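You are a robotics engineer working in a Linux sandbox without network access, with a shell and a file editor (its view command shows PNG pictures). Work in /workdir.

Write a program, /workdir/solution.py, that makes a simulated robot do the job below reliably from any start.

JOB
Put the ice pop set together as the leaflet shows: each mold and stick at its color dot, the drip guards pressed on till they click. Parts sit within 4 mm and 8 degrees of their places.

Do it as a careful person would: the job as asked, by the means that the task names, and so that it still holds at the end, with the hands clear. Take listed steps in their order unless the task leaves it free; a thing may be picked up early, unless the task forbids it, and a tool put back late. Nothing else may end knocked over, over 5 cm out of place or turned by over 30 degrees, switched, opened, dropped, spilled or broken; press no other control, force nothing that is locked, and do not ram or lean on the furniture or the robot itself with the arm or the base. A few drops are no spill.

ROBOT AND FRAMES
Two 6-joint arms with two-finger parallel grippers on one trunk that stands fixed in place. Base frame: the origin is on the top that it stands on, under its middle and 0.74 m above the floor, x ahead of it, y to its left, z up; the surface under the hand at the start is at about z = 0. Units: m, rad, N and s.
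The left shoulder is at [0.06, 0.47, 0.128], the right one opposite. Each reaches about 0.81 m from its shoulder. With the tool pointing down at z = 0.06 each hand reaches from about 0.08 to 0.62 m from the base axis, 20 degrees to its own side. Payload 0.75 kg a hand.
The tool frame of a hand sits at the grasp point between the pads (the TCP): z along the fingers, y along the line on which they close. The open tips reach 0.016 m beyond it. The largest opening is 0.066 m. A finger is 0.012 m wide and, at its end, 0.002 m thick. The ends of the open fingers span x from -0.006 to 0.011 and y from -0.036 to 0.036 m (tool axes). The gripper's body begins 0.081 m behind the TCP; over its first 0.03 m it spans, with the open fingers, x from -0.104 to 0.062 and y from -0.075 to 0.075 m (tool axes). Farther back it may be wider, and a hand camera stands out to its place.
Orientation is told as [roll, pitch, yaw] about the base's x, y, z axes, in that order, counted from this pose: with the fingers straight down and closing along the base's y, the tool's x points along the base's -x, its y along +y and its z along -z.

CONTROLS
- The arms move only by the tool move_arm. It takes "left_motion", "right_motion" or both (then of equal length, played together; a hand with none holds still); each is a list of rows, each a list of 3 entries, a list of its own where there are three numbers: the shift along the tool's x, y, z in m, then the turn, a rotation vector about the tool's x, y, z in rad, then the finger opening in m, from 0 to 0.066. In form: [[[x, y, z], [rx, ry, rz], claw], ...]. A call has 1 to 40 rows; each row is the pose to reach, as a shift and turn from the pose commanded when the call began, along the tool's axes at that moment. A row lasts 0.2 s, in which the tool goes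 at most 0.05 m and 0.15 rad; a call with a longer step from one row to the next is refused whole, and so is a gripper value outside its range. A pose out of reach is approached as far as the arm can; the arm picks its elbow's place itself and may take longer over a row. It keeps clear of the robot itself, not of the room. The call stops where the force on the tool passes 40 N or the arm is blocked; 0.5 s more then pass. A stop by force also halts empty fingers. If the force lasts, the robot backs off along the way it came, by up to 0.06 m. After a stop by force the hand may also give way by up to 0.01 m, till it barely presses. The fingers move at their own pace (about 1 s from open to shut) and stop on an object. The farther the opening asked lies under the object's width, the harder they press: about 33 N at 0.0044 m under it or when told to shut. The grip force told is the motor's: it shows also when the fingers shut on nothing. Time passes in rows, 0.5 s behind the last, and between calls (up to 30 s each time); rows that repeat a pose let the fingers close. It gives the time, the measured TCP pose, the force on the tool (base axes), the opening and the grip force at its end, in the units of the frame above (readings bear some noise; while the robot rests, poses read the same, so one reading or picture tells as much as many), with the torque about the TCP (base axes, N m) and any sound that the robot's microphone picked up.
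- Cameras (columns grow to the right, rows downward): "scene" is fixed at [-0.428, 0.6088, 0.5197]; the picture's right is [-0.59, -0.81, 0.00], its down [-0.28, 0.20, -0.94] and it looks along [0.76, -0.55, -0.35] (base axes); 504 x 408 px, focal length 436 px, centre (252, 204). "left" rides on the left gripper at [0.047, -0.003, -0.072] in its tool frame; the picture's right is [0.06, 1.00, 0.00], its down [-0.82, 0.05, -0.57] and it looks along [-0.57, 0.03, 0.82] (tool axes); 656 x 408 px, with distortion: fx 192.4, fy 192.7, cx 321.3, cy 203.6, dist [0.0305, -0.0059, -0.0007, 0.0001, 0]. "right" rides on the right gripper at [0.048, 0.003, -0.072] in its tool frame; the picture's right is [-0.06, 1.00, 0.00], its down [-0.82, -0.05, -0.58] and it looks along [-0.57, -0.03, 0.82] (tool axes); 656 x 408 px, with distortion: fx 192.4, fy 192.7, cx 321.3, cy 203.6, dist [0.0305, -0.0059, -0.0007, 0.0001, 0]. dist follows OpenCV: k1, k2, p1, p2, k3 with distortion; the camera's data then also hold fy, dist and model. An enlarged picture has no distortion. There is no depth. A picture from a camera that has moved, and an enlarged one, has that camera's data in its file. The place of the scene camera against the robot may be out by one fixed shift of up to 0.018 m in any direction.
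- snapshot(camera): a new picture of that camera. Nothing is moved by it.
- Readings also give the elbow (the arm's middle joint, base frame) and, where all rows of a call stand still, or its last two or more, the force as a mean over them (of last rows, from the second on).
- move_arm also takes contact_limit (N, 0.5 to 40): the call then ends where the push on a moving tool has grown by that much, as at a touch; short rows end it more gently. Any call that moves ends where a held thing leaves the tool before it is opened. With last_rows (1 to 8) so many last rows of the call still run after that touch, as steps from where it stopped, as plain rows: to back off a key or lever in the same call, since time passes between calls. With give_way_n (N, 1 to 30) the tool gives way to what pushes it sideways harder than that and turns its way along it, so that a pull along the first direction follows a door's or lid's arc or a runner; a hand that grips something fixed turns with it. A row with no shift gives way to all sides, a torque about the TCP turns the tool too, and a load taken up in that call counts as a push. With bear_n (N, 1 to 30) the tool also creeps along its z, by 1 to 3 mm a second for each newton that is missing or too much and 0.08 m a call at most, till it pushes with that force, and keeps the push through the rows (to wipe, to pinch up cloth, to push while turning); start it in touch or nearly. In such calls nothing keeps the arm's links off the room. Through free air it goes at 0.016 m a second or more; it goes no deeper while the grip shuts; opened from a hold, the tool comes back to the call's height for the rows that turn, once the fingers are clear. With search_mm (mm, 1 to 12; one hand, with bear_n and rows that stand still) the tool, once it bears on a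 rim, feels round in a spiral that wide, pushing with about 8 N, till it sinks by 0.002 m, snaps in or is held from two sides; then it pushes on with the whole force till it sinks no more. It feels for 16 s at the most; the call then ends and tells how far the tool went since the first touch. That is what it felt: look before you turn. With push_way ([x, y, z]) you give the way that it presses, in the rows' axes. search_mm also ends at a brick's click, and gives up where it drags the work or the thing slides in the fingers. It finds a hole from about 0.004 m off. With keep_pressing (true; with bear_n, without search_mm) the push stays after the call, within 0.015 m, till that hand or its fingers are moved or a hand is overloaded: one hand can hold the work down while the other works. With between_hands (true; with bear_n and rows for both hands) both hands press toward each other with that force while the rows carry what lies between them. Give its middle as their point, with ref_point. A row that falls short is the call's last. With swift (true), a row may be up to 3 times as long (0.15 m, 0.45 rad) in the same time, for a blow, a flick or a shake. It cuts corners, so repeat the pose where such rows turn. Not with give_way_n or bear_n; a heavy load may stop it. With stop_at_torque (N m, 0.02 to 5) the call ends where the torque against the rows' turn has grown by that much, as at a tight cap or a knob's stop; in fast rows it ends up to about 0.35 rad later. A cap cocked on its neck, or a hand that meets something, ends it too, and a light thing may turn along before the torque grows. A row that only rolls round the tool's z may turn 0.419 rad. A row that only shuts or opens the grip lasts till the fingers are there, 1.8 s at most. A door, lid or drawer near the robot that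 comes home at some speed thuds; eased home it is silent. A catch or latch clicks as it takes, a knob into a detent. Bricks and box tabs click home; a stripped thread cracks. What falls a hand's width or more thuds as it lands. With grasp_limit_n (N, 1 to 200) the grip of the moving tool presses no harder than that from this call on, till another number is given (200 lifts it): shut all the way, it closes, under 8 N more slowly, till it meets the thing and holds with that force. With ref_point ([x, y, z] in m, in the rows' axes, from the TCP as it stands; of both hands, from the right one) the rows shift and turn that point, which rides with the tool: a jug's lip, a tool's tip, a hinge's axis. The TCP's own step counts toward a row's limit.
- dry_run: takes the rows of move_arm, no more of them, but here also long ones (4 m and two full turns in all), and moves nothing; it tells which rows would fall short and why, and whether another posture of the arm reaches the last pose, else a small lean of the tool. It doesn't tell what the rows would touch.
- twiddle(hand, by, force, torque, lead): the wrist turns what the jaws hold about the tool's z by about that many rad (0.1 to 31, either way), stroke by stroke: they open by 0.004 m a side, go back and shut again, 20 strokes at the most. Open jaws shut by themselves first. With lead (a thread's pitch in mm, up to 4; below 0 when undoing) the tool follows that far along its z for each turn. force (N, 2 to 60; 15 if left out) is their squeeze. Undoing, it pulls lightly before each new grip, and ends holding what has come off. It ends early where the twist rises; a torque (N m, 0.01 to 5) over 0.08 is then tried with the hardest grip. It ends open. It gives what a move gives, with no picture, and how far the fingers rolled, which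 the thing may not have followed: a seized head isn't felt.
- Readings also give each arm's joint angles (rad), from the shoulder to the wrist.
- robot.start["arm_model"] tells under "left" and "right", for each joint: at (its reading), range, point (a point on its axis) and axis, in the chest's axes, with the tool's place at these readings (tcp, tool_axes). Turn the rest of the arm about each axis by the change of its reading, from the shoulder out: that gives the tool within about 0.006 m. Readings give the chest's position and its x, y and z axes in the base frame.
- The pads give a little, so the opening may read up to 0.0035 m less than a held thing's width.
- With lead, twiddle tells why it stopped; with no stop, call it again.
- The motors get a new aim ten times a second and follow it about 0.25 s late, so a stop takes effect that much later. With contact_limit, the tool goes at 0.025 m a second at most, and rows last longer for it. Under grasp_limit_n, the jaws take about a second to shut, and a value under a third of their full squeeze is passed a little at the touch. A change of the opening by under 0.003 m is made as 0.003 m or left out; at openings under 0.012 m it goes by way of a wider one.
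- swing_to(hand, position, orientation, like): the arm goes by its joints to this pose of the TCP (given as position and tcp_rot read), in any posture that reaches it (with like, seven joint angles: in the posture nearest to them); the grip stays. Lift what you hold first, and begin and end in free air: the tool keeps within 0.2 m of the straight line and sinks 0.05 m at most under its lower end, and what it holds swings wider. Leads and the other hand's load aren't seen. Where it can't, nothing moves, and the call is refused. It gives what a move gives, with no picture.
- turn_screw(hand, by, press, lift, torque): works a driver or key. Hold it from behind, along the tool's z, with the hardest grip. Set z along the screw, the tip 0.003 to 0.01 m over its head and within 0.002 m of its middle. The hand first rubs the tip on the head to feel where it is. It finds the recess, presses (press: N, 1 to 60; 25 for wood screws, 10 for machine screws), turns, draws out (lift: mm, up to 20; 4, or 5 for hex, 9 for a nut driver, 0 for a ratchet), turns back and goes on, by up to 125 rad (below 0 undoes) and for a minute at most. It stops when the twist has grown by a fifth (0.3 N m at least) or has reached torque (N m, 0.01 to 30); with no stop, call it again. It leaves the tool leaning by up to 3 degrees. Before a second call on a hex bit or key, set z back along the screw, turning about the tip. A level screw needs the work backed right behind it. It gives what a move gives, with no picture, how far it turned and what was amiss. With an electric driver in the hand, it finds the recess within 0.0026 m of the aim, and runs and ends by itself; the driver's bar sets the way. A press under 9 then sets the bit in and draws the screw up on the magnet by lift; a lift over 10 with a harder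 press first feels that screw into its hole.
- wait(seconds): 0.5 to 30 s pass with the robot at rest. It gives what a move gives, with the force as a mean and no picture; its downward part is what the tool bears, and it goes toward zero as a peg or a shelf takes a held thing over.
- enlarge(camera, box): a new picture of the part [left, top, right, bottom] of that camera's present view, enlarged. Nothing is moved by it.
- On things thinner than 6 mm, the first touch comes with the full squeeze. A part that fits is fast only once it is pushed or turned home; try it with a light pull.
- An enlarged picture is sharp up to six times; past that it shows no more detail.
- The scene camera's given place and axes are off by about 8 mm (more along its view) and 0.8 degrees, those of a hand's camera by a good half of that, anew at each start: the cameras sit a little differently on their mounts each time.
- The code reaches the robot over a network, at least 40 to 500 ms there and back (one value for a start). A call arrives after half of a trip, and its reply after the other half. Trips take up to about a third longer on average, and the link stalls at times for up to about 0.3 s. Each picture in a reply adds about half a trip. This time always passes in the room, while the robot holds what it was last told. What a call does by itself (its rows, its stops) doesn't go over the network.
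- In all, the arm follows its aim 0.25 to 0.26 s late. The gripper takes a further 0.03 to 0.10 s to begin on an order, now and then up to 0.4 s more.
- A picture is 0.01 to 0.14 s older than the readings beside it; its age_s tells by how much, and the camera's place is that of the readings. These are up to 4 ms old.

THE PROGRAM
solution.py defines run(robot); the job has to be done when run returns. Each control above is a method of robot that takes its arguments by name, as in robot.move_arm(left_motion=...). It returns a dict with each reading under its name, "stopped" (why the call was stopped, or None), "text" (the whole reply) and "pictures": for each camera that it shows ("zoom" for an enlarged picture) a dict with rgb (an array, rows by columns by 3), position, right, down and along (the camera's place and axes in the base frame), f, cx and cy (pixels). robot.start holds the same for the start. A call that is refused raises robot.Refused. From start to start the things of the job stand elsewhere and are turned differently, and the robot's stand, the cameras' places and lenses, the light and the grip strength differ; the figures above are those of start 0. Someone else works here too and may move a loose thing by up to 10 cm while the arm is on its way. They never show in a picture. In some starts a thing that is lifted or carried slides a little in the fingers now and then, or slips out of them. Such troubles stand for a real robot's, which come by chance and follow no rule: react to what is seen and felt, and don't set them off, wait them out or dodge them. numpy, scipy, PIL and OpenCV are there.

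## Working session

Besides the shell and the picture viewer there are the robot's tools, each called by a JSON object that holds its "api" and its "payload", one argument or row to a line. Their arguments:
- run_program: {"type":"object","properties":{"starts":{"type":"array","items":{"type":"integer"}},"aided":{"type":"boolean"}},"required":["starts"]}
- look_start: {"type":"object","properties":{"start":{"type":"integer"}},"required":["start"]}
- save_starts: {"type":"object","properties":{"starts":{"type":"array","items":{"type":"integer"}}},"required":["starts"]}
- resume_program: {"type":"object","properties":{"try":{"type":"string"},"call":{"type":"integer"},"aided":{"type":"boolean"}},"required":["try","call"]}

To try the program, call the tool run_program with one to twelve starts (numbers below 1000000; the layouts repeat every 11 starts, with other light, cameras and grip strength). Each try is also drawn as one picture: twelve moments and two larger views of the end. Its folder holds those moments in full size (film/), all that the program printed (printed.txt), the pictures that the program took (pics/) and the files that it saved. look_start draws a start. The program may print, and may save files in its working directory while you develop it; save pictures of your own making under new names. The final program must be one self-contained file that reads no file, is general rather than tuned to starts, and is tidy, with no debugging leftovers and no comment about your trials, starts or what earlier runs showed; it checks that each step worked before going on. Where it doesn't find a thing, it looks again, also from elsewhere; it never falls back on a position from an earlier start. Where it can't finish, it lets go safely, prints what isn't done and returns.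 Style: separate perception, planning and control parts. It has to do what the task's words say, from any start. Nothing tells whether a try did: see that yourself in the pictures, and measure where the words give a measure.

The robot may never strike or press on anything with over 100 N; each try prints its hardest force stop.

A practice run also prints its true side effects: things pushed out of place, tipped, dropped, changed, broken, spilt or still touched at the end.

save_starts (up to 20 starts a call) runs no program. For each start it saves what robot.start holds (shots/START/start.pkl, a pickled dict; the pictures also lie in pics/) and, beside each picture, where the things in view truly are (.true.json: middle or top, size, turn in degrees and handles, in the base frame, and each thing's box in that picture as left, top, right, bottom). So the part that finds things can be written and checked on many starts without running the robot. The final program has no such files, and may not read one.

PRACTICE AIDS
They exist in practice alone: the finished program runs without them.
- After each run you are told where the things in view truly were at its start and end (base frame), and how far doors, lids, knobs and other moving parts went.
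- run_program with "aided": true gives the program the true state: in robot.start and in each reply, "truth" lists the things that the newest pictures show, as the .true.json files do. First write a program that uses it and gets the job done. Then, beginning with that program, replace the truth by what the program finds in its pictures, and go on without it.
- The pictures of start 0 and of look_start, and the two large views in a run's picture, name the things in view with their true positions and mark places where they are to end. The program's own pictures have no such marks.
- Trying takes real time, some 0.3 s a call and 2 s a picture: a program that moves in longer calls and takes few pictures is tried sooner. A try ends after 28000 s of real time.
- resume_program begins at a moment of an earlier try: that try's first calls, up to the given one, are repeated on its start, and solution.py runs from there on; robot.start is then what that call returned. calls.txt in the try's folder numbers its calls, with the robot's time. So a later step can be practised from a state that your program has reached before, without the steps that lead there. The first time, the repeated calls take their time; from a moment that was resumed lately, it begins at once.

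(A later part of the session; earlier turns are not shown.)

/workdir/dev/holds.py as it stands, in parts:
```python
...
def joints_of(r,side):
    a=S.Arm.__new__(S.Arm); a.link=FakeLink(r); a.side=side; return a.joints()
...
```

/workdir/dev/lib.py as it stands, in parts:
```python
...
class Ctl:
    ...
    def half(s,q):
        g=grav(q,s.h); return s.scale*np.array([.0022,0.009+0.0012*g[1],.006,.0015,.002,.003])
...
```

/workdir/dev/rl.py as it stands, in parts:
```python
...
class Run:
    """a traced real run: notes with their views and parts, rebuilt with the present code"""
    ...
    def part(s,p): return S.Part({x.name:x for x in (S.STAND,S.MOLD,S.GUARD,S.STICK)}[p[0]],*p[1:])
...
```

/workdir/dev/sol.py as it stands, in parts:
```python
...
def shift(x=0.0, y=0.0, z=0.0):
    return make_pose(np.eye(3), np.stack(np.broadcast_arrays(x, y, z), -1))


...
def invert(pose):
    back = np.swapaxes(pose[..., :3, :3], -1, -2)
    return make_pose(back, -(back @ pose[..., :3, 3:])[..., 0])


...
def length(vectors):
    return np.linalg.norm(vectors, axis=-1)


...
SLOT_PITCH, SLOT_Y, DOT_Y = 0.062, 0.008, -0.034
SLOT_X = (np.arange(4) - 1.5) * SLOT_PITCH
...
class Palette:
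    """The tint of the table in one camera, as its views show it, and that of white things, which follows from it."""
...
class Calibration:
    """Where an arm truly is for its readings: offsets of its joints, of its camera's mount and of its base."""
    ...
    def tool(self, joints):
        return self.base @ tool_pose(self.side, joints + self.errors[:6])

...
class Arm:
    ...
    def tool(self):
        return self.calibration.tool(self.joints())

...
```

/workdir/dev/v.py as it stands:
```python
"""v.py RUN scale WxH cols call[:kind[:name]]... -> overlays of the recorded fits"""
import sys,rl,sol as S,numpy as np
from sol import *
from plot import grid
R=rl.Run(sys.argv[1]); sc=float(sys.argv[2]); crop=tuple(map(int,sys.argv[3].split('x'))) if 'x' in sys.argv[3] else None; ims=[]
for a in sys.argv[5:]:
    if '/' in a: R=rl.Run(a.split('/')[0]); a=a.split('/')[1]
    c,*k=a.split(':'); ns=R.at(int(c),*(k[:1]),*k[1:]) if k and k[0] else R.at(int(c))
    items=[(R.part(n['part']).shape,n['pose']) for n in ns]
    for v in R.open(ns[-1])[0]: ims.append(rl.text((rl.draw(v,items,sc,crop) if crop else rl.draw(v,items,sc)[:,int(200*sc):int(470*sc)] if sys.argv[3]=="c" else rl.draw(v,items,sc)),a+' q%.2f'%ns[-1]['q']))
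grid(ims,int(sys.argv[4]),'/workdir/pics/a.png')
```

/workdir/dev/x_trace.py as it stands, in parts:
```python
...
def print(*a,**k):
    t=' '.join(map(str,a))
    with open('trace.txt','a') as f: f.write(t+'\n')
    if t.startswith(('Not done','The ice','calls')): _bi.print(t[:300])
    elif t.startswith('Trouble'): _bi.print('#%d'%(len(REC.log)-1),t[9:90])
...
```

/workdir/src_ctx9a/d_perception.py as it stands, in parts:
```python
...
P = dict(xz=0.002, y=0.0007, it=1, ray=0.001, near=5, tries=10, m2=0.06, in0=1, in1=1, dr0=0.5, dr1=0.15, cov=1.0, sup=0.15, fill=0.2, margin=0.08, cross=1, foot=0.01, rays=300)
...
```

```bash
cd /workdir/dev; sed -n 60,80p rl.py; python - <<'E'
import rl
R=rl.Run('025_start19')
print(R.L[185][0],R.L[185][1]); 
r=R.L[185][2]
print([k for k in r]); 
for t in r['truth']: print(t)
E
cat /workdir/src/c_parts.py
```

```text
    for p in scene.parts: im[S.cells_under(p.blocks(),0)]=LC[p.colour]
    return cv2.resize(np.ascontiguousarray(im[::-1,::-1][20:230,30:330]),None,fx=scale,fy=scale,interpolation=cv2.INTER_NEAREST)
def both(v,*a):
    import copy
    w=copy.copy(v); w.rgb=LC[v.labels]; return [draw(v,*a),draw(w,*a)]
class Run:
    """a traced real run: notes with their views and parts, rebuilt with the present code"""
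    def __init__(s,run):
        s.run=run=os.path.basename(sorted(glob.glob(f'/workdir/runs/{run}*'))[0]); s.L=load(run); s.notes=pickle.load(open(f'/workdir/runs/{run}/notes.pkl','rb')); st=s.L[0][2]
        s.mount={h:S.invert(readpose(st,h))@S.camera_pose(st['pictures'][h]) for h in S.SIDES}
    def view(s,d):
        pal=S.Palette(); pal.table,pal.white=d['table'],d['white']
        v=S.View(picture(s.run,s.L,d['call']),S.Calibration(d['side'],s.mount[d['side']],pal,d['errors']),d['joints'],d['opening']); v.call=d['call']; return v
    def part(s,p): return S.Part({x.name:x for x in (S.STAND,S.MOLD,S.GUARD,S.STICK)}[p[0]],*p[1:])
    def open(s,n): return [s.view(d) for d in n['views']],s.part(n['part']),[s.part(p) for p in n['known']]
    def at(s,call,kind=None,name=None): return [n for n in s.notes if n['call']==call and kind in(None,n['kind']) and name in(None,n['part'][0])]
    def truth(s,call,name): return [t for t in s.L[call][2].get('truth') or [] if name in t['name']]
enlarge {'camera': 'left', 'box': [130, 0, 526, 246]}
['stopped', 'text', '1.70 times; it has an f, cx and cy of its own', 'truth', 'pictures']
{'name': 'ice pop stand', 'centre': [0.225, -0.062, 0.009], 'size': [0.26, 0.1, 0.018], 'yaw': -3.0, 'tilt': 0, 'foot_top_z': [0.0, 0.019]}
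{'name': 'ice pop mold', 'centre': [0.132, -0.051, 0.069], 'size': [0.028, 0.05, 0.09], 'yaw': 177.0, 'tilt': 1, 'foot_top_z': [0.023, 0.114]}
{'name': 'ice pop stick', 'centre': [0.348, -0.313, 0.064], 'size': [0.01, 0.022, 0.112], 'yaw': -86.0, 'tilt': 1, 'foot_top_z': [0.008, 0.12]}
{'name': 'ice pop mold', 'centre': [0.194, -0.053, 0.049], 'size': [0.028, 0.05, 0.09], 'yaw': -2.0, 'tilt': 0, 'foot_top_z': [0.004, 0.094]}
{'name': 'ice pop stick', 'centre': [0.357, -0.439, 0.064], 'size': [0.01, 0.022, 0.112], 'yaw': -86.0, 'tilt': 1, 'foot_top_z': [0.008, 0.12]}
{'name': 'ice pop mold', 'centre': [0.346, 0.037, 0.023], 'size': [0.028, 0.05, 0.09], 'yaw': -14.0, 'tilt': 88, 'foot_top_z': [-0.003, 0.05]}
{'name': 'ice pop stick', 'centre': [0.344, -0.251, 0.064], 'size': [0.01, 0.022, 0.112], 'yaw': -86.0, 'tilt': 1, 'foot_top_z': [0.008, 0.12]}
{'name': 'ice pop mold', 'centre': [0.317, -0.057, 0.049], 'size': [0.028, 0.05, 0.09], 'yaw': 177.0, 'tilt': 0, 'foot_top_z': [0.004, 0.094]}
{'name': 'ice pop stick', 'centre': [0.353, -0.377, 0.064], 'size': [0.01, 0.022, 0.112], 'yaw': -86.0, 'tilt': 1, 'foot_top_z': [0.008, 0.12]}
{'name': 'drip guard', 'centre': [0.288, -0.217, 0.012], 'size': [0.036, 0.058, 0.018], 'yaw': 95.0, 'tilt': 27, 'foot_top_z': [-0.004, 0.028]}
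{'name': 'drip guard', 'centre': [0.243, -0.322, 0.017], 'size': [0.036, 0.058, 0.018], 'yaw': -86.0, 'tilt': 0, 'foot_top_z': [0.008, 0.026]}
{'name': 'drip guard', 'centre': [0.248, -0.383, 0.017], 'size': [0.036, 0.058, 0.018], 'yaw': -86.0, 'tilt': 0, 'foot_top_z': [0.008, 0.026]}
{'name': 'drip guard', 'centre': [0.222, -0.451, 0.017], 'size': [0.036, 0.058, 0.018], 'yaw': 74.0, 'tilt': 0, 'foot_top_z': [0.008, 0.026]}
{'name': 'stick board', 'centre': [0.296, -0.349, 0.022], 'size': [0.24, 0.2, 0.043], 'yaw': -86.0, 'tilt': 0, 'foot_top_z': [0.0, 0.043]}
{'name': 'mold board', 'centre': [0.315, 0.203, 0.012], 'size': [0.17, 0.21, 0.024], 'yaw': -98.0, 'tilt': 0, 'foot_top_z': [0.0, 0.024]}
{'name': 'leaflet', 'centre': [0.546, -0.446, 0.133], 'size': [0.42, 0.193, 0.265], 'yaw': -92.0, 'tilt': 0, 'foot_top_z': [0.0, 0.265]}
# ---------------------------------------------------------------------------------------------------------------------
# Models: the parts. Each has its origin in its middle, z up as it finally stands, x across its thin side.
# ---------------------------------------------------------------------------------------------------------------------

CONTOUR, CREASE, MARK = 0, 1, 2


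def loft(*outlines):
    """The corners of a convex piece from outlines given in millimetres."""
    return MM * np.vstack([rounded_outline(*outline) for outline in outlines])


def edge_samples(start, end, first, second, kind, spacing):
    """Rows of point, direction, the normals of the faces on either side, kind and length, along one edge."""
    count = max(1, round(length(end - start) / spacing))
    return [[*(start + (index + 0.5) / count * (end - start)), *unit(end - start), *first, *second, kind,
             length(end - start) / count] for index in range(count)]


class Shape:
    """A part as convex pieces, with flat outlines (marks) on top or below, some seen through a rim (window)."""

    def __init__(self, name, pieces, marks=(), window=None, spacing=2.5 * MM, marks_only=False):
        self.name, self.window = name, window
        self.corners, self.planes, self.main_planes, rows = np.vstack(pieces), [], [], []
        self.half = np.abs(self.corners).max(0)
        self.pieces = pieces
        for corners in pieces:
            hull = ConvexHull(corners)
            self.planes.append(np.unique(hull.equations.round(7), axis=0))
            normals = np.vstack([np.eye(3), -np.eye(3)])
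            if np.ptp(corners[:, Z]) > 0.08:
                normals = hull.equations[np.argmax(normals @ hull.equations[:, :3].T, 1), :3]
            self.main_planes.append(np.float32(np.column_stack([normals, -(normals @ corners.T).max(1)])))
            for facet, corner in itertools.product(range(len(hull.simplices)), range(3)):
                other = hull.neighbors[facet, corner]
                first, second = hull.equations[facet, :3], hull.equations[other, :3]
                if other > facet and first @ second < 0.99999 and not marks_only:
                    start, end = corners[np.delete(hull.simplices[facet], corner)]
                    rows += edge_samples(start, end, first, second, CREASE if first @ second < 0.3 else CONTOUR, spacing)
        for corners in marks:
            facing = (0, 0, np.sign(corners[0, Z]))
            for start, end in zip(corners, np.roll(corners, -1, 0)):
                if length(end - start) > 1e-6:
                    rows += edge_samples(start, end, facing, facing, MARK, spacing)
        rows = np.array(rows)
        self.points, self.directions, self.first, self.second = np.split(rows[:, :12], 4, 1)
        self.kinds, self.lengths = rows[:, 12], rows[:, 13]
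        self.filling = self.samples(48)
        self.boxes = [np.column_stack([corners.min(0), corners.max(0)]) for corners in pieces]

    def samples(self, count, margin=1.0 * MM):
        """Points that fill the part, evenly up to its corners."""
        points = np.random.default_rng(0).uniform(-1, 1, (6000, 3)) * self.half
        points = points[np.any([(points @ planes[:, :3].T + planes[:, 3]).max(1) < -margin for planes in self.planes], 0)]
        chosen, gaps = [], length(points)
        for _ in range(count):
            chosen.append(points[np.argmax(gaps)])
            gaps = np.minimum(gaps if len(chosen) > 1 else np.inf, length(points - chosen[-1]))
        return np.array(chosen)

    def resting(self, rotation):
        """The pose with this rotation in which the part touches the table."""
        return shift(z=-place_points(rotation, self.corners)[..., Z].min(-1)) @ rotation

    def settled(self, pose):
        """The pose turned onto a face on which the part can rest, if it is within some degrees of that; else None."""
        ups = -self.main_planes[0][:, :3].astype(float)
        up = pose[:3, :3] @ ups[np.argmax(ups @ pose[Z, :3])]
        if up[Z] < np.cos(5 * DEG):
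            return None
        return make_pose(Rotation.align_vectors([[0, 0, 1]], [up])[0].as_matrix() @ pose[:3, :3], pose[:3, 3])

    def hides(self, eye, points):
        """Which points (in the part's frame) lie behind the part as seen from the eye."""
        hidden = np.zeros(len(points), bool)
        for planes in self.planes:
            at_eye, at_points = planes[:, :3] @ eye + planes[:, 3] + 2e-4, points @ planes[:, :3].T + planes[:, 3] + 2e-4
            with np.errstate(divide="ignore", invalid="ignore"):
                crossing = at_eye / (at_eye - at_points)
            enters = np.where(at_eye > 0, np.where(at_points < 0, crossing, 2), 0).max(1)
            leaves = np.where((at_eye <= 0) & (at_points > 0), crossing, 1).min(1)
            hidden |= enters < leaves
        return hidden

    def met_by(self, eyes, rays):
        """For each eye and its row of rays (in the part's frame): which meet the part, taken with sharp corners."""
        met = False
        for planes in self.main_planes:
            slopes = np.float32(rays) @ planes[:, :3].T + np.float32(1e-9)
            crossing = -np.float32(eyes @ planes[:, :3].T + planes[:, 3])[:, None] / slopes
            met = met | (np.where(slopes < 0, crossing, 0).max(-1) < np.where(slopes > 0, crossing, np.inf).min(-1))
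        return met

    def edges_seen(self, eye):
        """The indices of the edge samples that show from the eye, and which of them lie on the outline."""
        rays = unit(eye - self.points)
        first, second = (self.first * rays).sum(1), (self.second * rays).sum(1)
        mark = self.kinds == MARK
        outline = ~mark & (first * second < 0)
        seen = outline | ((self.kinds == CREASE) & (first > 0.15) & (second > 0.15))
        seen[seen] = ~self.hides(eye, self.points[seen])
        through = first > 0.15
        if self.window is not None:
            depth = (self.half[Z] - np.abs(self.points[:, Z])) / np.maximum(first, 0.15)
            through &= (depth < 1e-4) | (np.abs(self.points + rays * depth[:, None])[:, :2] < self.window).all(1)
        indices = np.flatnonzero(seen | (mark & through))
        return indices, outline[indices]


SLOT_PITCH, SLOT_Y, DOT_Y = 0.062, 0.008, -0.034
SLOT_X = (np.arange(4) - 1.5) * SLOT_PITCH
DOTS = [loft((7.8, 7.8, 7.8, 9.3)) + (x, DOT_Y, 0) for x in SLOT_X]
STAND = Shape("stand", [loft((130, 50, 9.5, -9), (130, 50, 9.5, 9))],
              [loft((130, 50, 9.5, 9))] + [loft((12, 23, 4.5, 9)) + (x, SLOT_Y, 0) for x in SLOT_X] + DOTS,
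              spacing=5 * MM, marks_only=True)
MOLD = Shape("mold", [loft((9.7, 21.4, 2.5, -44.3), (14, 25, 5.3, 44.5))], [loft((12, 23, 3.5, 44.5))])
GUARD = Shape("drip guard", [loft((18, 29, 5.8, -1.5), (18, 29, 5.8, 9)), loft((10.7, 21.9, 2.4, -9), (10.7, 21.9, 2.4, -1))],
              [loft((15.6, 26.6, 4.4, 9)), loft((15.4, 26.5, 4.4, 1.6)), loft((2.7, 7.2, 0.5, 1.2)), loft((2.7, 7.2, 0.5, -9))],
              window=(15.6 * MM, 26.6 * MM))
STICK = Shape("stick", [(loft((21.8, 10.8, 3.5, -5), (21.8, 10.8, 3.5, 5)) + (34.1 * MM, 0, 0))[:, ::-1],
                        MM * np.array([(x, y * side, z) for x in (-1.5, 1.5) for side in (-1, 1)
                                       for y, z in ((3, -56), (5.7, -48), (5.7, 13))])])

STICK.lengths[np.abs(STICK.directions[:, X]) > 0.99] *= 3  # its short edges tell the most about its place and lean

# The ways in which each part can lie: a turn about one of its axes, in degrees.
RESTS = {STAND: [(X, 0)],
         MOLD: [(X, 0), (X, 180)] + [(axis, angle) for axis in (X, Y) for angle in (70, 88, 106)],
         GUARD: [(X, 0), (X, 180)] + [(axis, angle) for axis in (X, Y) for angle in (25, 55, 90, 155)],
         STICK: [(X, 0), (X, 90), (Y, 70), (Y, 90), (Y, 110)]}
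BOARD_TOP = 0.008
MOLD_BOARD_HALF, STICK_BOARD_HALF = np.array([0.085, 0.105]), np.array([0.1, 0.12])
MOLD_HOLDERS = [shift(x, y, 0.012) for x in (-0.042, 0.042) for y in (-0.052, 0.052)]
MOLD_HOLDER_HALF, STICK_HOLDER_HALF = (0.02, 0.031, 0.012), (0.014, 0.014, 0.022)


@dataclass
class Step:
    """How one kind of part goes onto what comes before it (its base), and how it is handled."""
    base: Shape
    seat: float  # height of its middle over that of its base
    depth: float  # how far it sinks into its base
    leeway: tuple  # how far off its foot may be, across and along, and still go in
    lift: float  # how far it has to rise to come free of a holder
    grips: tuple  # heights at which it can be gripped, the best first
    asides: tuple  # how far off its axis it can be gripped, as a share of the way to its edge
    leans: tuple  # how far the hand may lean against it, in degrees; above zero it points to the camera's side
    good_leans: tuple  # the range of leans in which the camera shows it well, and the drawback of the others
    setbacks: tuple  # how far the pads may stay short of its middle
    wide_cost: float  # drawback of a grip across its wide side
    lookout: tuple  # how far aside of and above its entry it is held to see the base
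    drops: tuple  # how far over its seat it may be let go
    rests: tuple  # the ways in which it may be put down for a new grip


ANY_LEAN = (0, 180) + tuple(sign * lean for lean in (15, 30, 42, 52, 65, 90, 135) for sign in (-1, 1))
STEPS = {MOLD: Step(STAND, seat=0.0395, depth=0.014, leeway=(0.002, 0.0018), lift=0.04, grips=(0.028, 0.01), asides=(0,),
                    leans=ANY_LEAN, good_leans=(-35, 5, 0.75), setbacks=(0, 0.004, 0.008), wide_cost=0.4,
                    lookout=(0.02, 0.035), drops=(0,), rests=((X, 0), (Y, 87.2), (X, 87.7))),
         GUARD: Step(MOLD, seat=0.0475, depth=0.007, leeway=(0.0014, 0.0014), lift=0.03, grips=(0.004,), asides=(0, -0.45, 0.45),
                     leans=ANY_LEAN, good_leans=(-5, 185, 0.15), setbacks=(0, 0.003, 0.006, 0.0085, 0.011), wide_cost=1.0,
                     lookout=(0.03, 0.035), drops=(0,), rests=((X, 0), (Y, 90), (X, 90))),
         STICK: Step(GUARD, seat=-0.011, depth=0.068, leeway=(0.001, 0.0025), lift=0.05, grips=(0.038,), asides=(0,),
                     leans=(12, 20, 30, -53, -58), good_leans=(0, 35, 0.25), setbacks=(0, 0.004, 0.008, 0.011), wide_cost=0.8,
                     lookout=(0.007, 0.022), drops=(0, 0.02, 0.035), rests=((X, 90), (Y, 90)))}
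TRAY_FLOOR = 1.4 * MM


def seat_on_base(shape, slot):
    return shift(*((SLOT_X[slot], SLOT_Y) if shape is MOLD else (0, 0)), STEPS[shape].seat)


@dataclass(eq=False)
class Part:
    shape: Shape
    colour: int
    pose: np.ndarray
    slot: int = None  # at which slot it is seated

    @property
    def fixed(self):
        return self.shape is STAND or self.slot is not None

    def blocks(self):
        return [Block(self.pose @ shift(*box.mean(1)), np.ptp(box, axis=1) / 2, 1.5 * MM) for box in self.shape.boxes]

    def spheres(self):
        """Spheres (x, y, z, radius) that cover the part."""
        points = place_points(self.pose, np.vstack([box_surface(box, 0.015) for box in self.shape.boxes]))
        return np.column_stack([points, np.full(len(points), 2 * MM)])
```

```bash
cd /workdir/dev; cat > t90.py <<'E'
"""t90.py RUN from to : per call tool pose (calibrated), force, and the held part's foot relative to base"""
import sys,rl,sol as S,numpy as np
from sol import *
def tp(t):
    return t
def show(R,a,b):
    last=None; grasp=None; base=None
    for c in range(a,b+1):
        name,k,r=R.L[c]
        ns=R.at(c)
        hs=[n for n in ns if n['kind']=='hand']
        if hs:
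            n=hs[-1]; v=n['views'][0]; cal=S.Calibration(v['side'],R.mount[v['side']],S.Palette(),v['errors']); side=v['side']
            grasp=invert(n['pose'])@cal.tool(v['joints']); shape=R.part(n['part']).shape
            rf=[x for x in ns if x['kind']=='refit']
            if rf: base=rf[-1]
            p=n['pose']
            tr=min([t for t in r['truth'] if n['part'][0] in t['name']],key=lambda t:length(np.array(t['centre'])-p[:3,3]))
            s='#%d LOOK q%.2f est c %s tilt %.1f | truth %s tilt %d yaw %d'%(c,n['q'],np.round(p[:3,3]*1e3,1),np.degrees(np.arccos(p[2,2])),np.round(np.array(tr['centre'])*1e3),tr['tilt'],tr['yaw'])
            if rf:
                bp=base['pose']; tb=min([t for t in r['truth'] if base['part'][0] in t['name']],key=lambda t:length(np.array(t['centre'])-bp[:3,3]))
                s+=' | est-true part %s base %s'%(np.round((p[:3,3]-tr['centre'])*1e3,1),np.round((bp[:3,3]-tb['centre'])*1e3,1))
                s+=' grasp y.x %.2f lean %.0f'%(abs(grasp[0,1]),np.degrees(np.arccos(-grasp[2,2])))
            print(s)
        elif isinstance(r,dict) and 'left_position' in r and grasp is not None:
            j=rl.joints_of(r,side); T=cal.tool(j); P=T@invert(grasp)
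            foot=P@shift(z=-shape.half[2])
            rel=foot[:3,3]
            if base is not None:
                L=invert(base['pose'])@foot; rel=L[:3,3].copy()
                if base['part'][0]=='stand': rel[:2]-=min([(x,SLOT_Y) for x in SLOT_X],key=lambda s:abs(s[0]-rel[0]))
                rel[2]-=R.part(base['part']).shape.half[2]
                rv=np.degrees(Rotation.from_matrix(L[:3,:3]).as_euler('xyz')); rv[2]=(rv[2]+90)%180-90
            else: rv=np.zeros(3)
            rows=len(k.get(side+'_motion',[]))
            print('#%d %s rows %d foot %s ang %s F %s open %.1f'%(c,name[:4],rows,np.round(rel*1e3,1),np.round(rv,1),np.round(r[side+'_wrist_force'],0),r[side+'_opening']*1e3))
if __name__=='__main__':
    np.set_printoptions(suppress=True,linewidth=200)
    show(rl.Run(sys.argv[1]),int(sys.argv[2]),int(sys.argv[3]))
E
python t90.py 025_start19 171 200; python t90.py 025_start10 109 140
```

```text
#171 LOOK q0.88 est c [132.5 -65.6  98.4] tilt 0.6 | truth [130. -66. 100.] tilt 0 yaw 176 | est-true part [ 2.5  0.4 -1.6] base [ 1.9  1.2 -0.3] grasp y.x 1.00 lean 0
#172 move rows 8 foot [-1.2  1.3 12.9] ang [-0.1 -0.2  0.1] F [  4. -20.   1.] open 25.5
#173 move rows 5 foot [0.3 0.6 7.6] ang [-0.3  0.   0.1] F [-1. 10. -0.] open 25.5
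#174 move rows 5 foot [-0.6  0.2  6.8] ang [-0.1 -0.1  0. ] F [  2. -18.   1.] open 25.5
#175 move rows 5 foot [-0.9  1.4  2.8] ang [-0.2 -0.2 -0.1] F [-1.  1.  2.] open 25.5
#176 move rows 5 foot [0.6 1.8 2.7] ang [-0.4 -0.3  0.2] F [-4. 17. -4.] open 25.5
#177 move rows 5 foot [1.  1.  2.1] ang [-0.4 -0.   0.1] F [-2. 13. -1.] open 25.5
#178 LOOK q0.92 est c [135.4 -47.4  63.9] tilt 0.9 | truth [133. -49.  65.] tilt 0 yaw 177 | est-true part [ 2.4  1.6 -1.1] base [ 2.2  1.1 -0.5] grasp y.x 1.00 lean 1
#179 move rows 6 foot [-0.6 -1.1 14.2] ang [-0.  -0.2 -0. ] F [ 1. -2. -6.] open 25.5
#180 move rows 5 foot [ 0.4 -0.  12.3] ang [ 0.1 -0.1 -0.1] F [  2. -17.   1.] open 25.5
#181 move rows 5 foot [-0.1  0.8  4.1] ang [-0.2  0.1 -0.1] F [-2. 14. -2.] open 25.5
#182 move rows 5 foot [-0.1  0.7  4.5] ang [-0.3 -0.1 -0.1] F [-3. 12. -0.] open 25.5
#183 move rows 5 foot [-0.1 -0.5  5.5] ang [-0.  -0.2  0.2] F [ 0. -3. -4.] open 25.5
#184 move rows 5 foot [ 0.1 -1.4  5.3] ang [ 0.4 -0.1 -0.2] F [ 1. -5. -4.] open 25.5
#185 LOOK q0.86 est c [134.7 -49.6  67.4] tilt 0.1 | truth [132. -51.  69.] tilt 1 yaw 177 | est-true part [ 2.7  1.4 -1.6] base [ 2.   0.9 -0.7] grasp y.x 1.00 lean 1
#186 move rows 7 foot [ 0.8 -2.  -0. ] ang [0.6 0.  0. ] F [  2. -10.  15.] open 25.5
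#187 move rows 8 foot [ 1.2 -1.7 17. ] ang [ 0.4 -0.2  0.1] F [ 1. -2. -6.] open 25.5
#188 move rows 1 foot [ 1.7 -2.  17.6] ang [ 0.5 -0.1  0.1] F [ 1. -4. -6.] open 25.5
#189 move rows 7 foot [ -0.9 -19.9  35.7] ang [ 0.  -0.1 -0.2] F [-0. -3. -1.] open 25.5
#190 LOOK q0.89 est c [132.6 -69.3  97.7] tilt 0.7 | truth [130. -70.  98.] tilt 1 yaw 177 | est-true part [ 2.6  0.7 -0.3] base [2.1 0.7 0.1] grasp y.x 1.00 lean 1
#191 move rows 8 foot [ 0.4 -1.2 15.9] ang [ 0.  -0.2 -0.1] F [  2. -19.   1.] open 25.5
#192 move rows 5 foot [ 0.6 -1.1 11.8] ang [ 0.1 -0.2  0.2] F [  2. -17.   1.] open 25.5
#193 move rows 5 foot [1.3 0.2 5.2] ang [-0.2  0.  -0.1] F [ 1. -2.  4.] open 25.5
#194 move rows 5 foot [-0.2 -0.5  4.5] ang [-0.  -0.2 -0.1] F [  3. -14.   0.] open 25.5
#195 move rows 5 foot [-1.2  0.2  4.4] ang [-0.1 -0.2 -0.1] F [  3. -19.   1.] open 25.5
#196 move rows 5 foot [-0.7 -0.2  2.4] ang [-0.1 -0.4  0.3] F [-3. 14. -2.] open 25.5
#197 LOOK q0.86 est c [134.1 -48.9  64.5] tilt 0.4 | truth [132. -50.  65.] tilt 1 yaw 178 | est-true part [ 2.1  1.1 -0.5] base [ 2.3  0.9 -0.6] grasp y.x 1.00 lean 1
#198 move rows 6 foot [-0.5  0.9 -4.5] ang [-0.1 -0.1  0.1] F [ 0. -2.  4.] open 25.5
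#199 move rows 7 foot [ -1.    0.6 -13.6] ang [ 0.  -0.1 -0.1] F [ 2. -7. 10.] open 25.5
#200 LOOK q0.87 est c [133.4 -48.6  48.3] tilt 0.4 | truth [132. -49.  49.] tilt 0 yaw 177
#109 LOOK q0.88 est c [ 183.  -125.8   86.5] tilt 0.3 | truth [ 182. -123.   89.] tilt 3 yaw 37 | est-true part [ 1.  -2.8 -2.5] base [ 1.3 -1.5  0.2] grasp y.x 0.00 lean 30
#110 move rows 7 foot [ 0.3  2.3 12.8] ang [-0.3 -0.1 -0. ] F [-2. -8. -0.] open 47.5
#111 move rows 5 foot [ 0.4 -0.7 10. ] ang [-0.1 -0.  -0.1] F [-1.  0.  5.] open 47.5
#112 move rows 5 foot [-0.4  0.2  8. ] ang [-0.1  0.1 -0.1] F [-1.  1.  4.] open 47.5
#113 move rows 5 foot [1.6 0.2 4.3] ang [0.  0.1 0. ] F [2. 2. 5.] open 47.5
#114 move rows 5 foot [ 1.7 -1.   2.3] ang [-0.   0.2 -0.2] F [-2. -8.  1.] open 47.5
#115 move rows 5 foot [-0.4  0.   3.4] ang [-0.3 -0.2  0.2] F [ 1.  7. -3.] open 47.5
#116 LOOK q0.89 est c [ 189.  -119.5   71. ] tilt 11.5 | truth [ 195. -111.   69.] tilt 3 yaw 37 | est-true part [-6.  -8.5  2. ] base [ 1.4 -1.6  0.3] grasp y.x 0.00 lean 41
#117 move rows 6 foot [17.5  0.3 18.7] ang [-0.8 11.1  0.1] F [-1.  0. -8.] open 47.5
#118 move rows 1 foot [17.4  0.1 19.1] ang [-0.8 11.1  0.1] F [-0.  2. -8.] open 47.5
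#119 move rows 8 foot [14.8 -0.8 20.5] ang [ 0.1 -0.2 -0.3] F [ 1.  0. -2.] open 47.5
#120 LOOK q0.81 est c [ 183.7 -122.3   83.5] tilt 0.5 | truth [ 191. -114.   83.] tilt 14 yaw 37 | est-true part [-7.3 -8.3  0.5] base [ 1.2 -1.5  0.3] grasp y.x 0.00 lean 41
#121 move rows 7 foot [ 1.5  0.1 13.3] ang [-0.2  0.2 -0.2] F [-2. -8.  1.] open 47.5
#122 move rows 5 foot [ 0.5 -1.5  9.7] ang [ 0.2 -0.1 -0.1] F [-2.  2.  4.] open 47.5
#123 move rows 5 foot [-0.7  0.5  7. ] ang [ 0.1  0.1 -0. ] F [-1. -0.  4.] open 47.5
#124 move rows 5 foot [-0.7 -0.2  4.9] ang [ 0.2  0.  -0.3] F [0. 0. 5.] open 47.5
#125 move rows 5 foot [ 0.2 -0.4  3.1] ang [-0.2 -0.1  0.1] F [0. 1. 5.] open 47.5
#126 LOOK q0.83 est c [ 195.5 -114.5   65.7] tilt 0.3 | truth [ 203. -106.   65.] tilt 14 yaw 37 | est-true part [-7.5 -8.5  0.7] base [ 1.4 -1.1  0.1] grasp y.x 0.00 lean 42
#127 move rows 7 foot [-3.6 -0.9  1.8] ang [-0.1 -1.   0.8] F [-3.  0. 13.] open 47.5
#128 move rows 7 foot [-4.   1.7 14.4] ang [-0.1 -1.2  0.8] F [ 0.  2. -7.] open 47.5
#129 move rows 1 foot [-4.2  1.3 14.7] ang [-0.  -1.2  0.8] F [-0.  2. -6.] open 47.5
#130 move rows 7 foot [14.2  0.2 19.5] ang [-0.3  0.2 -0.2] F [ 1.  0. -3.] open 47.5
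#131 LOOK q0.84 est c [ 185.  -122.3   82. ] tilt 0.2 | truth [ 192. -114.   82.] tilt 14 yaw 37 | est-true part [-7.  -8.3  0. ] base [ 1.2 -1.6  0.2] grasp y.x 0.00 lean 41
#132 move rows 7 foot [ 1.8  0.7 13. ] ang [-0.4  0.2 -0.1] F [ -2. -10.  -0.] open 47.5
#133 move rows 5 foot [ 0.1 -0.3  9.6] ang [-0.1 -0.1 -0.1] F [-1.  0.  5.] open 47.5
#134 move rows 5 foot [-0.6  0.7  6.3] ang [-0.2 -0.1 -0.2] F [-1.  1.  5.] open 47.5
#135 move rows 5 foot [0.4 0.3 4.4] ang [-0.  -0.1 -0. ] F [-1. -1.  3.] open 47.5
#136 move rows 5 foot [-1.  -0.2  3.4] ang [ 0.  -0.2 -0.1] F [-0. -8.  0.] open 47.5
#137 move rows 5 foot [ 0.  -1.1  2.1] ang [-0.1 -0.1  0.3] F [0. 2. 3.] open 47.5
#138 LOOK q0.81 est c [ 198.2 -109.5   64.9] tilt 0.3 | truth [ 205. -102.   64.] tilt 14 yaw 37 | est-true part [-6.8 -7.5  0.9] base [ 1.6 -1.2 -0. ] grasp y.x 0.00 lean 42
#139 move rows 6 foot [-2.1 -1.9  2.1] ang [-0.1 -0.8  0.8] F [-2.  3. 15.] open 47.5
#140 move rows 7 foot [-2.3 -0.  15.7] ang [ 0.  -1.   0.4] F [ 2.  1. -7.] open 47.5
```

```bash
cd /workdir/dev; python v.py 025_start10 1.6 c 3 109:hand 116:hand 126:hand; sed -n 1,330p ../src/d_perception.py
```

```text
# ---------------------------------------------------------------------------------------------------------------------
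# Perception
# ---------------------------------------------------------------------------------------------------------------------

NEAR_BOX, WIDE_BOX = (130, 0, 526, 246), (60, 0, 596, 333)
UNSEEN, DARK, OTHER, TABLE, WOOD, WHITE, RED, ORANGE, GREEN, BLUE = range(10)
UNDECIDED = 0.58
VIEW_PLAY = 0.5 * MM
TINTS = {RED: (1.3, -0.05), ORANGE: (0.55, -0.85), GREEN: (-0.55, -0.7), BLUE: (-0.55, 0.45)}
COLOUR_NAMES = {RED: "red", ORANGE: "orange", GREEN: "green", BLUE: "blue"}


def tints(rgb, blur=1.0):
    """For each pixel the logarithms of red over green and of blue over green, and of the brightest of the three."""
    logs = np.log(cv2.GaussianBlur(rgb, (0, 0), blur).astype(np.float32) + 8)
    return logs[..., ::2] - logs[..., 1:2], logs.max(-1)


class Palette:
    """The tint of the table in one camera, as its views show it, and that of white things, which follows from it."""
    USUAL_TABLE = (-0.085, -0.075)
    BETWEEN_ARMS = np.stack(combinations(np.arange(-0.05, 0.45, 0.005), np.arange(-0.5, 0.5, 0.005), [0.0]), -1)

    def __init__(self, views=()):
        samples = [[self.USUAL_TABLE] * 20]
        for view in views:
            row, column, shown = view.locate(self.BETWEEN_ARMS)
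            samples.append(tints(view.rgb)[0][row[shown], column[shown]])
        red, blue = np.vstack(samples).T
        greenish, steps = (red + blue < -0.06) & (np.abs(red - blue) < 0.25), np.arange(-0.5, 0.5, 0.01)
        counts = cv2.GaussianBlur(np.histogram2d(red[greenish], blue[greenish], bins=steps)[0], (0, 0), 2.5)
        self.table = steps[list(np.unravel_index(counts.argmax(), counts.shape))] + 0.005
        self.white = (self.table[0] - self.table[1] + 0.03) * np.array([0.5, -0.5])

    def labels(self, rgb):
        tint, light = tints(rgb)
        red, blue = np.moveaxis(tint - np.float32(self.white), -1, 0)
        smooth = cv2.blur(tint, (3, 3))
        # Lamps and shadows shift a tint between warm and cool, but hardly between green and magenta.
        metric = np.array([[1 / 0.2, 1 / 0.07], [-1 / 0.2, 1 / 0.07]], np.float32)
        from_table, from_white = [length((smooth - np.float32(centre)) @ metric) for centre in (self.table, self.white)]
        greenish = (from_table < from_white) & (from_table < 2.6)
        beige = (smooth - np.float32(self.table)) @ np.float32([1, -1]) > 0.18
        reddest_wood = 0.57 - 0.31 * np.exp(np.minimum(light - 5.55, 0) / 0.45)
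        rules = {DARK: light < np.log(np.where(red > 0.3, 50, 36)), RED: (red > 0.35) & (blue > 0.1 - 0.68 * red),
                 GREEN: (red < -0.2) & (blue < -0.3), BLUE: (red < 0.05) & (blue > np.maximum(0.18, red + 0.43)),
                 ORANGE: (red > reddest_wood) & (blue < -0.4 * red), WOOD: (red > 0.06) & (blue < -0.22) & (red - blue > 0.34),
                 TABLE: greenish & ~beige, WHITE: ~greenish & (from_white < 2.4)}
        return np.select(list(rules.values()), list(rules), OTHER).astype(np.uint8)

    def purity(self, rgb, colour):
        """How much of a colour these pixels have: about 1 on a part of that colour, about 0 on grey."""
        logs, usual = np.log(rgb + np.float32(8)), np.array(TINTS[colour])
        return (logs[..., ::2] - logs[..., 1:2] - self.white) @ usual / (usual @ usual)


def camera_pose(picture):
    axes = Rotation.from_matrix(np.column_stack([picture["right"], picture["down"], picture["along"]]))
    return make_pose(axes.as_matrix(), picture["position"])


class View:
    """An enlarged, hence undistorted, picture of a hand's camera."""

    def __init__(self, picture, calibration, joints, opening):
        self.rgb, self.calibration, self.joints, self.opening = picture["rgb"], calibration, joints, opening
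        self.focal, self.centre = picture["f"], np.array([picture["cx"], picture["cy"]]) - 0.5
        self.row_stress = 0.0  # how much more the edges along the picture's rows count
        self.update()

    def update(self, finger_margin=1.5 * MM):
        """Takes the camera's place, and where the fingers hide the scene, from the present calibration."""
        self.camera = self.calibration.camera(self.joints)
        self.labels = self.calibration.palette.labels(self.rgb)
        self.mask([finger_corners(self.opening, sign) for sign in (-1, 1)], finger_margin)

    def mask(self, fingers, margin):
        self.free = np.ones(self.rgb.shape[:2], np.uint8)
        for corners in [box_surface(HAND_BOXES[0], 1.0), *fingers]:
            seen = place_points(invert(self.calibration.eye), corners)
            seen = (seen[:, None] + margin * np.array([(1, 1, 0), (1, -1, 0), (-1, 1, 0), (-1, -1, 0)])).reshape(-1, 3)
            cv2.fillConvexPoly(self.free, cv2.convexHull(self.pixels(seen).round().astype(np.int32)), 0)
        self.free[:3], self.free[-3:], self.free[:, :3], self.free[:, -3:] = 0, 0, 0, 0

    def between_fingers(self):
        """The same view for a held part, of which the fingers hide nothing, and whose slides show across the rows."""
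        view = copy(self)
        view.row_stress = 1.0
        view.mask([], 0.0)
        return view

    def pixels(self, seen):
        """Where points in the camera's frame fall in the picture."""
        return self.focal * seen[..., :2] / np.maximum(seen[..., 2:], 0.004) + self.centre

    def locate(self, points):
        """Row and column of points of the base frame, and whether the picture shows that place."""
        back = invert(self.camera)
        x, y, z = (back[:3, :3] @ points.reshape(-1, 3).T + back[:3, 3:]).astype(np.float32).reshape(3, *points.shape[:-1])
        scale = np.float32(self.focal) / np.maximum(z, 0.004)
        row = np.clip(y * scale + np.float32(self.centre[Y] + 0.5), 0, self.free.shape[0] - 1).astype(np.int32)
        column = np.clip(x * scale + np.float32(self.centre[X] + 0.5), 0, self.free.shape[1] - 1).astype(np.int32)
        return row, column, (self.free[row, column] > 0) & (z > 0.02)

    def profiles(self, pixels, normals, offsets):
        """The picture's colours across edges, smoothed along them."""
        along = normals[:, None, ::-1] * (1, -1)
        across = pixels[:, None] + offsets[..., None] * normals[:, None]
        return sum(cv2.remap(self.rgb, (across + step * along).astype(np.float32), None, cv2.INTER_LINEAR,
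                             borderMode=cv2.BORDER_REPLICATE).astype(np.float32) for step in (-1.5, -0.5, 0.5, 1.5)) / 4


@dataclass
class Fit:
    pose: np.ndarray
    quality: float = 0.0  # the share of the expected edges that were found; middling where few are expected
    support: float = 0.0  # their number
    information: np.ndarray = None  # how firmly they fix the pose
    filled: float = 0.0  # how well the part's colour fills it
    agreement: float = 0.0  # that, less how far the colour runs on round it
    covered: float = 0.0  # how much of the patch of that colour it covers

    @property
    def score(self):
        return self.quality + 0.5 * (self.agreement + self.covered)


@dataclass
class Edges:
    """Expected edges: how they move (pixels) with the pose and with the view, and the strength at offsets across each."""
    motion: np.ndarray
    offsets: np.ndarray
    strength: np.ndarray
    fitting: np.ndarray  # how well the colour inside suits the part
    weights: np.ndarray
    scale: np.ndarray


def hidden(eye, points, parts):
    """Which of the points lie behind one of the parts."""
    behind = np.zeros(len(points), bool)
    for part in parts:
        back = invert(part.pose)
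        behind |= part.shape.hides(place_points(back, eye[None])[0], place_points(back, points))
    return behind


def in_holder(shape, pose):
    return shape is STICK and pose[Z, Z] > 0.9 and pose[Z, 3] < 0.075


def measure_edges(view, shape, colour, pose, frame, reach, hiders):
    to_camera = invert(view.camera) @ pose
    indices, outline = shape.edges_seen(invert(to_camera)[:3, 3])
    points = place_points(pose, shape.points[indices])
    shown = view.locate(points)[2] & ((points[:, Z] > 2 * STICK_HOLDER_HALF[Z] + 0.004) | (not in_holder(shape, pose)))
    shown[shown] = ~hidden(view.camera[:3, 3], points[shown], hiders)
    if shown.sum() < 4:
        return None
    indices, outline, points = indices[shown], outline[shown], points[shown]
    seen = place_points(to_camera, shape.points[indices])
    pixels, scale = view.pixels(seen), view.focal / seen[:, Z]
    along = (view.pixels(seen + 1e-4 * shape.directions[indices] @ to_camera[:3, :3].T) - pixels) / 1e-4
    normals = unit(along)[:, ::-1] * (1, -1)
    outward = view.pixels(seen + 1e-4 * (shape.first + shape.second)[indices] @ to_camera[:3, :3].T) - pixels
    normals[(normals * outward).sum(1) < 0] *= -1
    offsets = np.linspace(-1, 1, 41) * np.maximum(reach * scale, 4.0)[:, None]
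    half_step = np.maximum(0.8, 0.5 * (offsets[:, 1:2] - offsets[:, :1]))
    outer, inner = view.profiles(pixels, normals, offsets + half_step), view.profiles(pixels, normals, offsets - half_step)
    change, fitting = np.log((outer + 20) / (inner + 20)), np.ones_like(offsets)
    if colour in TINTS:
        inside, outside = [view.calibration.palette.purity(side[outline], colour) for side in (inner, outer)]
        fitting[outline] = np.clip(0.5 + 8 * (inside - outside), 0.15, 1)
    light = change.mean(-1)
    strength = np.hypot(light, 1.5 * length(change - light[..., None]))
    push = np.column_stack([normals, -(normals * seen[:, :2]).sum(1) / seen[:, Z]]) * scale[:, None]
    push = push @ (invert(view.camera) @ frame)[:3, :3]
    motion = np.hstack([push, np.cross(place_points(invert(frame), points), push), normals * scale[:, None]])
    weights = shape.lengths[indices] * length(along) / scale / (2.5 * MM)
    weights *= 1 + view.row_stress * normals[:, Y] ** 2
    return Edges(motion, offsets, strength, fitting, weights * np.where(outline | (shape.kinds[indices] == MARK), 1, 0.3), scale)


def edge_peaks(edges):
    """Places and merits (0 to 1) of the strength's peaks across each edge."""
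    before, at, after = edges.strength[:, :-2], edges.strength[:, 1:-1], edges.strength[:, 2:]
    step = edges.offsets[:, 1:2] - edges.offsets[:, :1]
    places = edges.offsets[:, 1:-1] + step * np.clip(0.5 * (before - after) / np.minimum(before - 2 * at + after, -1e-6), -1, 1)
    merits = np.clip((at - 0.025) / 0.1, 0, 1) * (at / (at.max(1, keepdims=True) + 1e-6)) ** 0.3
    return places, merits * edges.fitting[:, 1:-1] * ((at > before) & (at >= after))


def search_twist(edges, spread, random):
    """Samples its way to the twist that lays the most edges on peaks; for starts too rough to refine."""
    merits = np.pad(edge_peaks(edges)[1], ((0, 0), (1, 1)))
    motion = edges.motion[:, :6] / (edges.offsets[:, 1:2] - edges.offsets[:, :1])
    mean, covariance, rows = np.zeros(6), np.diag(np.square(spread)), np.arange(len(motion))
    for width in (5, 3.5, 2.5, 1.8, 1.3, 1):
        nearness = np.exp(-0.5 * ((np.arange(41)[:, None] - np.arange(41)) / width) ** 2)
        reward = np.pad((merits[:, :, None] * nearness).max(1), ((0, 0), (1, 1)), constant_values=0.1)
        samples = random.multivariate_normal(mean, covariance, 400, method="eigh")
        columns = np.clip(samples @ motion.T + 21.5, 0, 42).astype(int)
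        scores = reward[rows, columns] @ edges.weights / edges.weights.sum() - 0.004 * np.square(samples / spread).sum(1)
        best = samples[np.argsort(-scores)[:30]]
        mean, covariance = best.mean(0), 1.3 * np.cov(best.T) + 0.1 * covariance
    return mean


def fit_edges(shape, colour, pose, views, spread, frame, reach, hiders):
    """Lays a shape on the edges in the views. It may shift and turn by about `spread` along the axes of `frame`.

    Several views need not agree exactly: each may also shift a little in its own plane.
    """
    frame = shift(*pose[:3, 3]) if frame is None else frame
    spread = np.r_[spread, np.full(2 * len(views), VIEW_PLAY if len(views) > 1 else 1e-6)]
    start, state, random = invert(frame) @ pose, np.zeros(len(spread)), np.random.default_rng(0)
    reaches = [reach * 0.5 ** step for step in range(6) if reach * 0.5 ** step > 2 * MM] + [2 * MM, 1 * MM]
    for stage, reach in enumerate(reaches):
        moved, found = frame @ from_twist(state[:6]), []
        for index, (view, play) in enumerate(zip(views, state[6:].reshape(-1, 2))):
            edges = measure_edges(view, shape, colour, shift(*view.camera[:3, :2] @ play) @ moved @ start,
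                                  make_pose(frame[:3, :3], moved[:3, 3]), reach, hiders)
            if edges is not None:
                edges.motion = np.hstack([edges.motion[:, :6], np.kron(np.eye(len(views))[index], edges.motion[:, 6:])])
                found.append(vars(edges).values())
        if not found:
            return Fit(pose, UNDECIDED)
        edges, before = Edges(*map(np.concatenate, zip(*found))), state
        if stage == 0 and reach > 3 * MM:
            state = np.r_[search_twist(edges, spread[:6], random), state[6:]]
        places, merits = edge_peaks(edges)
        finest = np.hypot(0.45, 0.15 * MM * edges.scale)
        for share in (0.2, 0.14, 0.1, 0.1, 0, 0, 0) if stage == len(reaches) - 1 else (0.2, 0.15, 0.1, 0.1):
            width = np.maximum(share * reach * edges.scale, finest)
            misses = places - (edges.motion @ (state - before))[:, None]
            likely = merits * np.exp(-0.5 * (misses / width[:, None]) ** 2)
            trust = edges.weights / (likely.sum(1) + 0.1) / width ** 2
            information = 0.25 * (edges.motion.T * trust * likely.sum(1)) @ edges.motion
            pull = 0.25 * edges.motion.T @ (trust * (likely * misses).sum(1)) - state / spread ** 2
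            state = state + np.linalg.solve(information + np.diag(spread ** -2.0), pull)
    hits = np.minimum(3 * merits, 1) * np.exp(-0.5 * (misses / (1.5 * finest[:, None])) ** 4)
    support = hits.max(1) @ edges.weights
    return Fit(frame @ from_twist(state[:6]) @ start, (support + 6 * UNDECIDED) / (edges.weights.sum() + 6), support,
               information[:6, :6])


def labels_at(view, labels, points):
    row, column, shown = view.locate(points)
    return labels[row, column] * shown


def covered_by(view, pose, pieces):
    """The pixels that convex pieces in this pose cover."""
    covered = np.zeros_like(view.labels)
    for corners in pieces:
        seen = place_points(invert(view.camera) @ pose, corners)
        if seen[:, Z].min() > 0.01:
            outline = cv2.convexHull(view.pixels(seen).round().astype(np.int32))
            cv2.fillConvexPoly(covered, outline, 1)
            cv2.polylines(covered, [outline], True, 1, 3)
    return covered > 0


def unexplained(view, known, colour=None):
    """The view's labels without what the known parts cover; the given colour stays where they have another."""
    labels = view.labels.copy()
    for part in known:
        labels[covered_by(view, part.pose, part.shape.pieces) & ((labels != colour) | (part.colour == colour))] = UNSEEN
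        if part.shape is STAND:
            labels[covered_by(view, part.pose, DOTS)] = UNSEEN
    return labels


class Finder:
    """Looks for a part of one shape and colour: first where the colour agrees in all views, then by its edges."""

    def __init__(self, shape, colour, views, known=()):
        self.shape, self.colour, self.views, self.known = shape, colour, views, known
        self.labels = [unexplained(view, known, colour) for view in views]
        self.around = rounded_outline(shape.half[X] + 0.012, shape.half[Y] + 0.012, 0.012, 0, 2)
        self.weights = np.array([0, 0.1, 0.7, 1, 1, 1] + [0.5] * 4, np.float32)
        self.weights[colour] = 1
        self.patches = []

    def share(self, points, doubt=0.3, hope=0.0):
        """The share of each row of points that has the colour, over all views and a fraction of one that is assumed."""
        count = np.full(points.shape[:-2], points.shape[-2])
        hits, total = hope * count, (hope + doubt) * count
        for view, labels in zip(self.views, self.labels):
            found = labels_at(view, labels, points)
            hits, total = hits + (found == self.colour).sum(-1), total + self.weights[found].sum(-1)
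        return hits / total

    def agreement(self, poses, count=None):
        """How well the colour fills the part in these poses and ends round it."""
        halo = 0.7 if self.colour == WHITE else 0.2
        return self.share(place_points(poses, self.shape.filling[:count])) - halo * self.share(place_points(poses, self.around))

    def sample_patches(self, spot):
        """Samples, in each view, the rays of the patch of the colour that lies most nearly on a spot."""
        steps = np.linspace(-1, 1, 81) * (length(self.shape.half) + 0.012)
        plane = np.stack(np.meshgrid(steps, steps, [0.0]), -1)[:, :, 0]
        off_centre, random, self.patches = length(plane) / steps[-1], np.random.default_rng(0), []
        for view, labels in zip(self.views, self.labels):
            eye = view.camera[:3, 3]
            points = spot + plane @ Rotation.align_vectors([spot - eye], [[0, 0, 1]])[0].as_matrix().T
            coloured = (labels_at(view, labels, points) == self.colour) & (off_centre < 1)
            patches, count = ndimage.label(coloured)
            if count:
                sizes = np.bincount(patches.ravel(), np.exp(-4 * off_centre.ravel() ** 2))[1:]
                chosen = points[np.isin(patches, 1 + np.flatnonzero(sizes > 0.3 * sizes.max()))]
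                self.patches.append((eye, random.permutation(chosen)[:300] - eye))

    def coverage(self, poses, count=None):
        """The share of the patches that the part covers in these poses."""
        back = invert(poses.reshape(-1, 4, 4))
        met = [self.shape.met_by(place_points(back, eye[None])[:, 0], rays[:count] @ np.swapaxes(back[:, :3, :3], 1, 2))
               for eye, rays in self.patches]
        return (np.hstack(met).mean(1) if met else np.ones(len(back))).reshape(poses.shape[:-2])

    def clashes(self, poses):
        """Whether the part, in these poses, takes up room that a known part has."""
        points = place_points(poses, self.shape.filling[:16])
        inside = np.zeros(points.shape[:-1], bool)
        for part in self.known:
            near = length(poses[..., :3, 3] - part.pose[:3, 3]) < length(part.shape.half)
            if self.shape is not STICK or part.shape is STICK or not part.fixed:
                for block in part.blocks():
                    inside[near] |= block.distance(points[near].reshape(-1, 3)).reshape(-1, 16) < 0
        return inside.mean(-1) > 0.55
```

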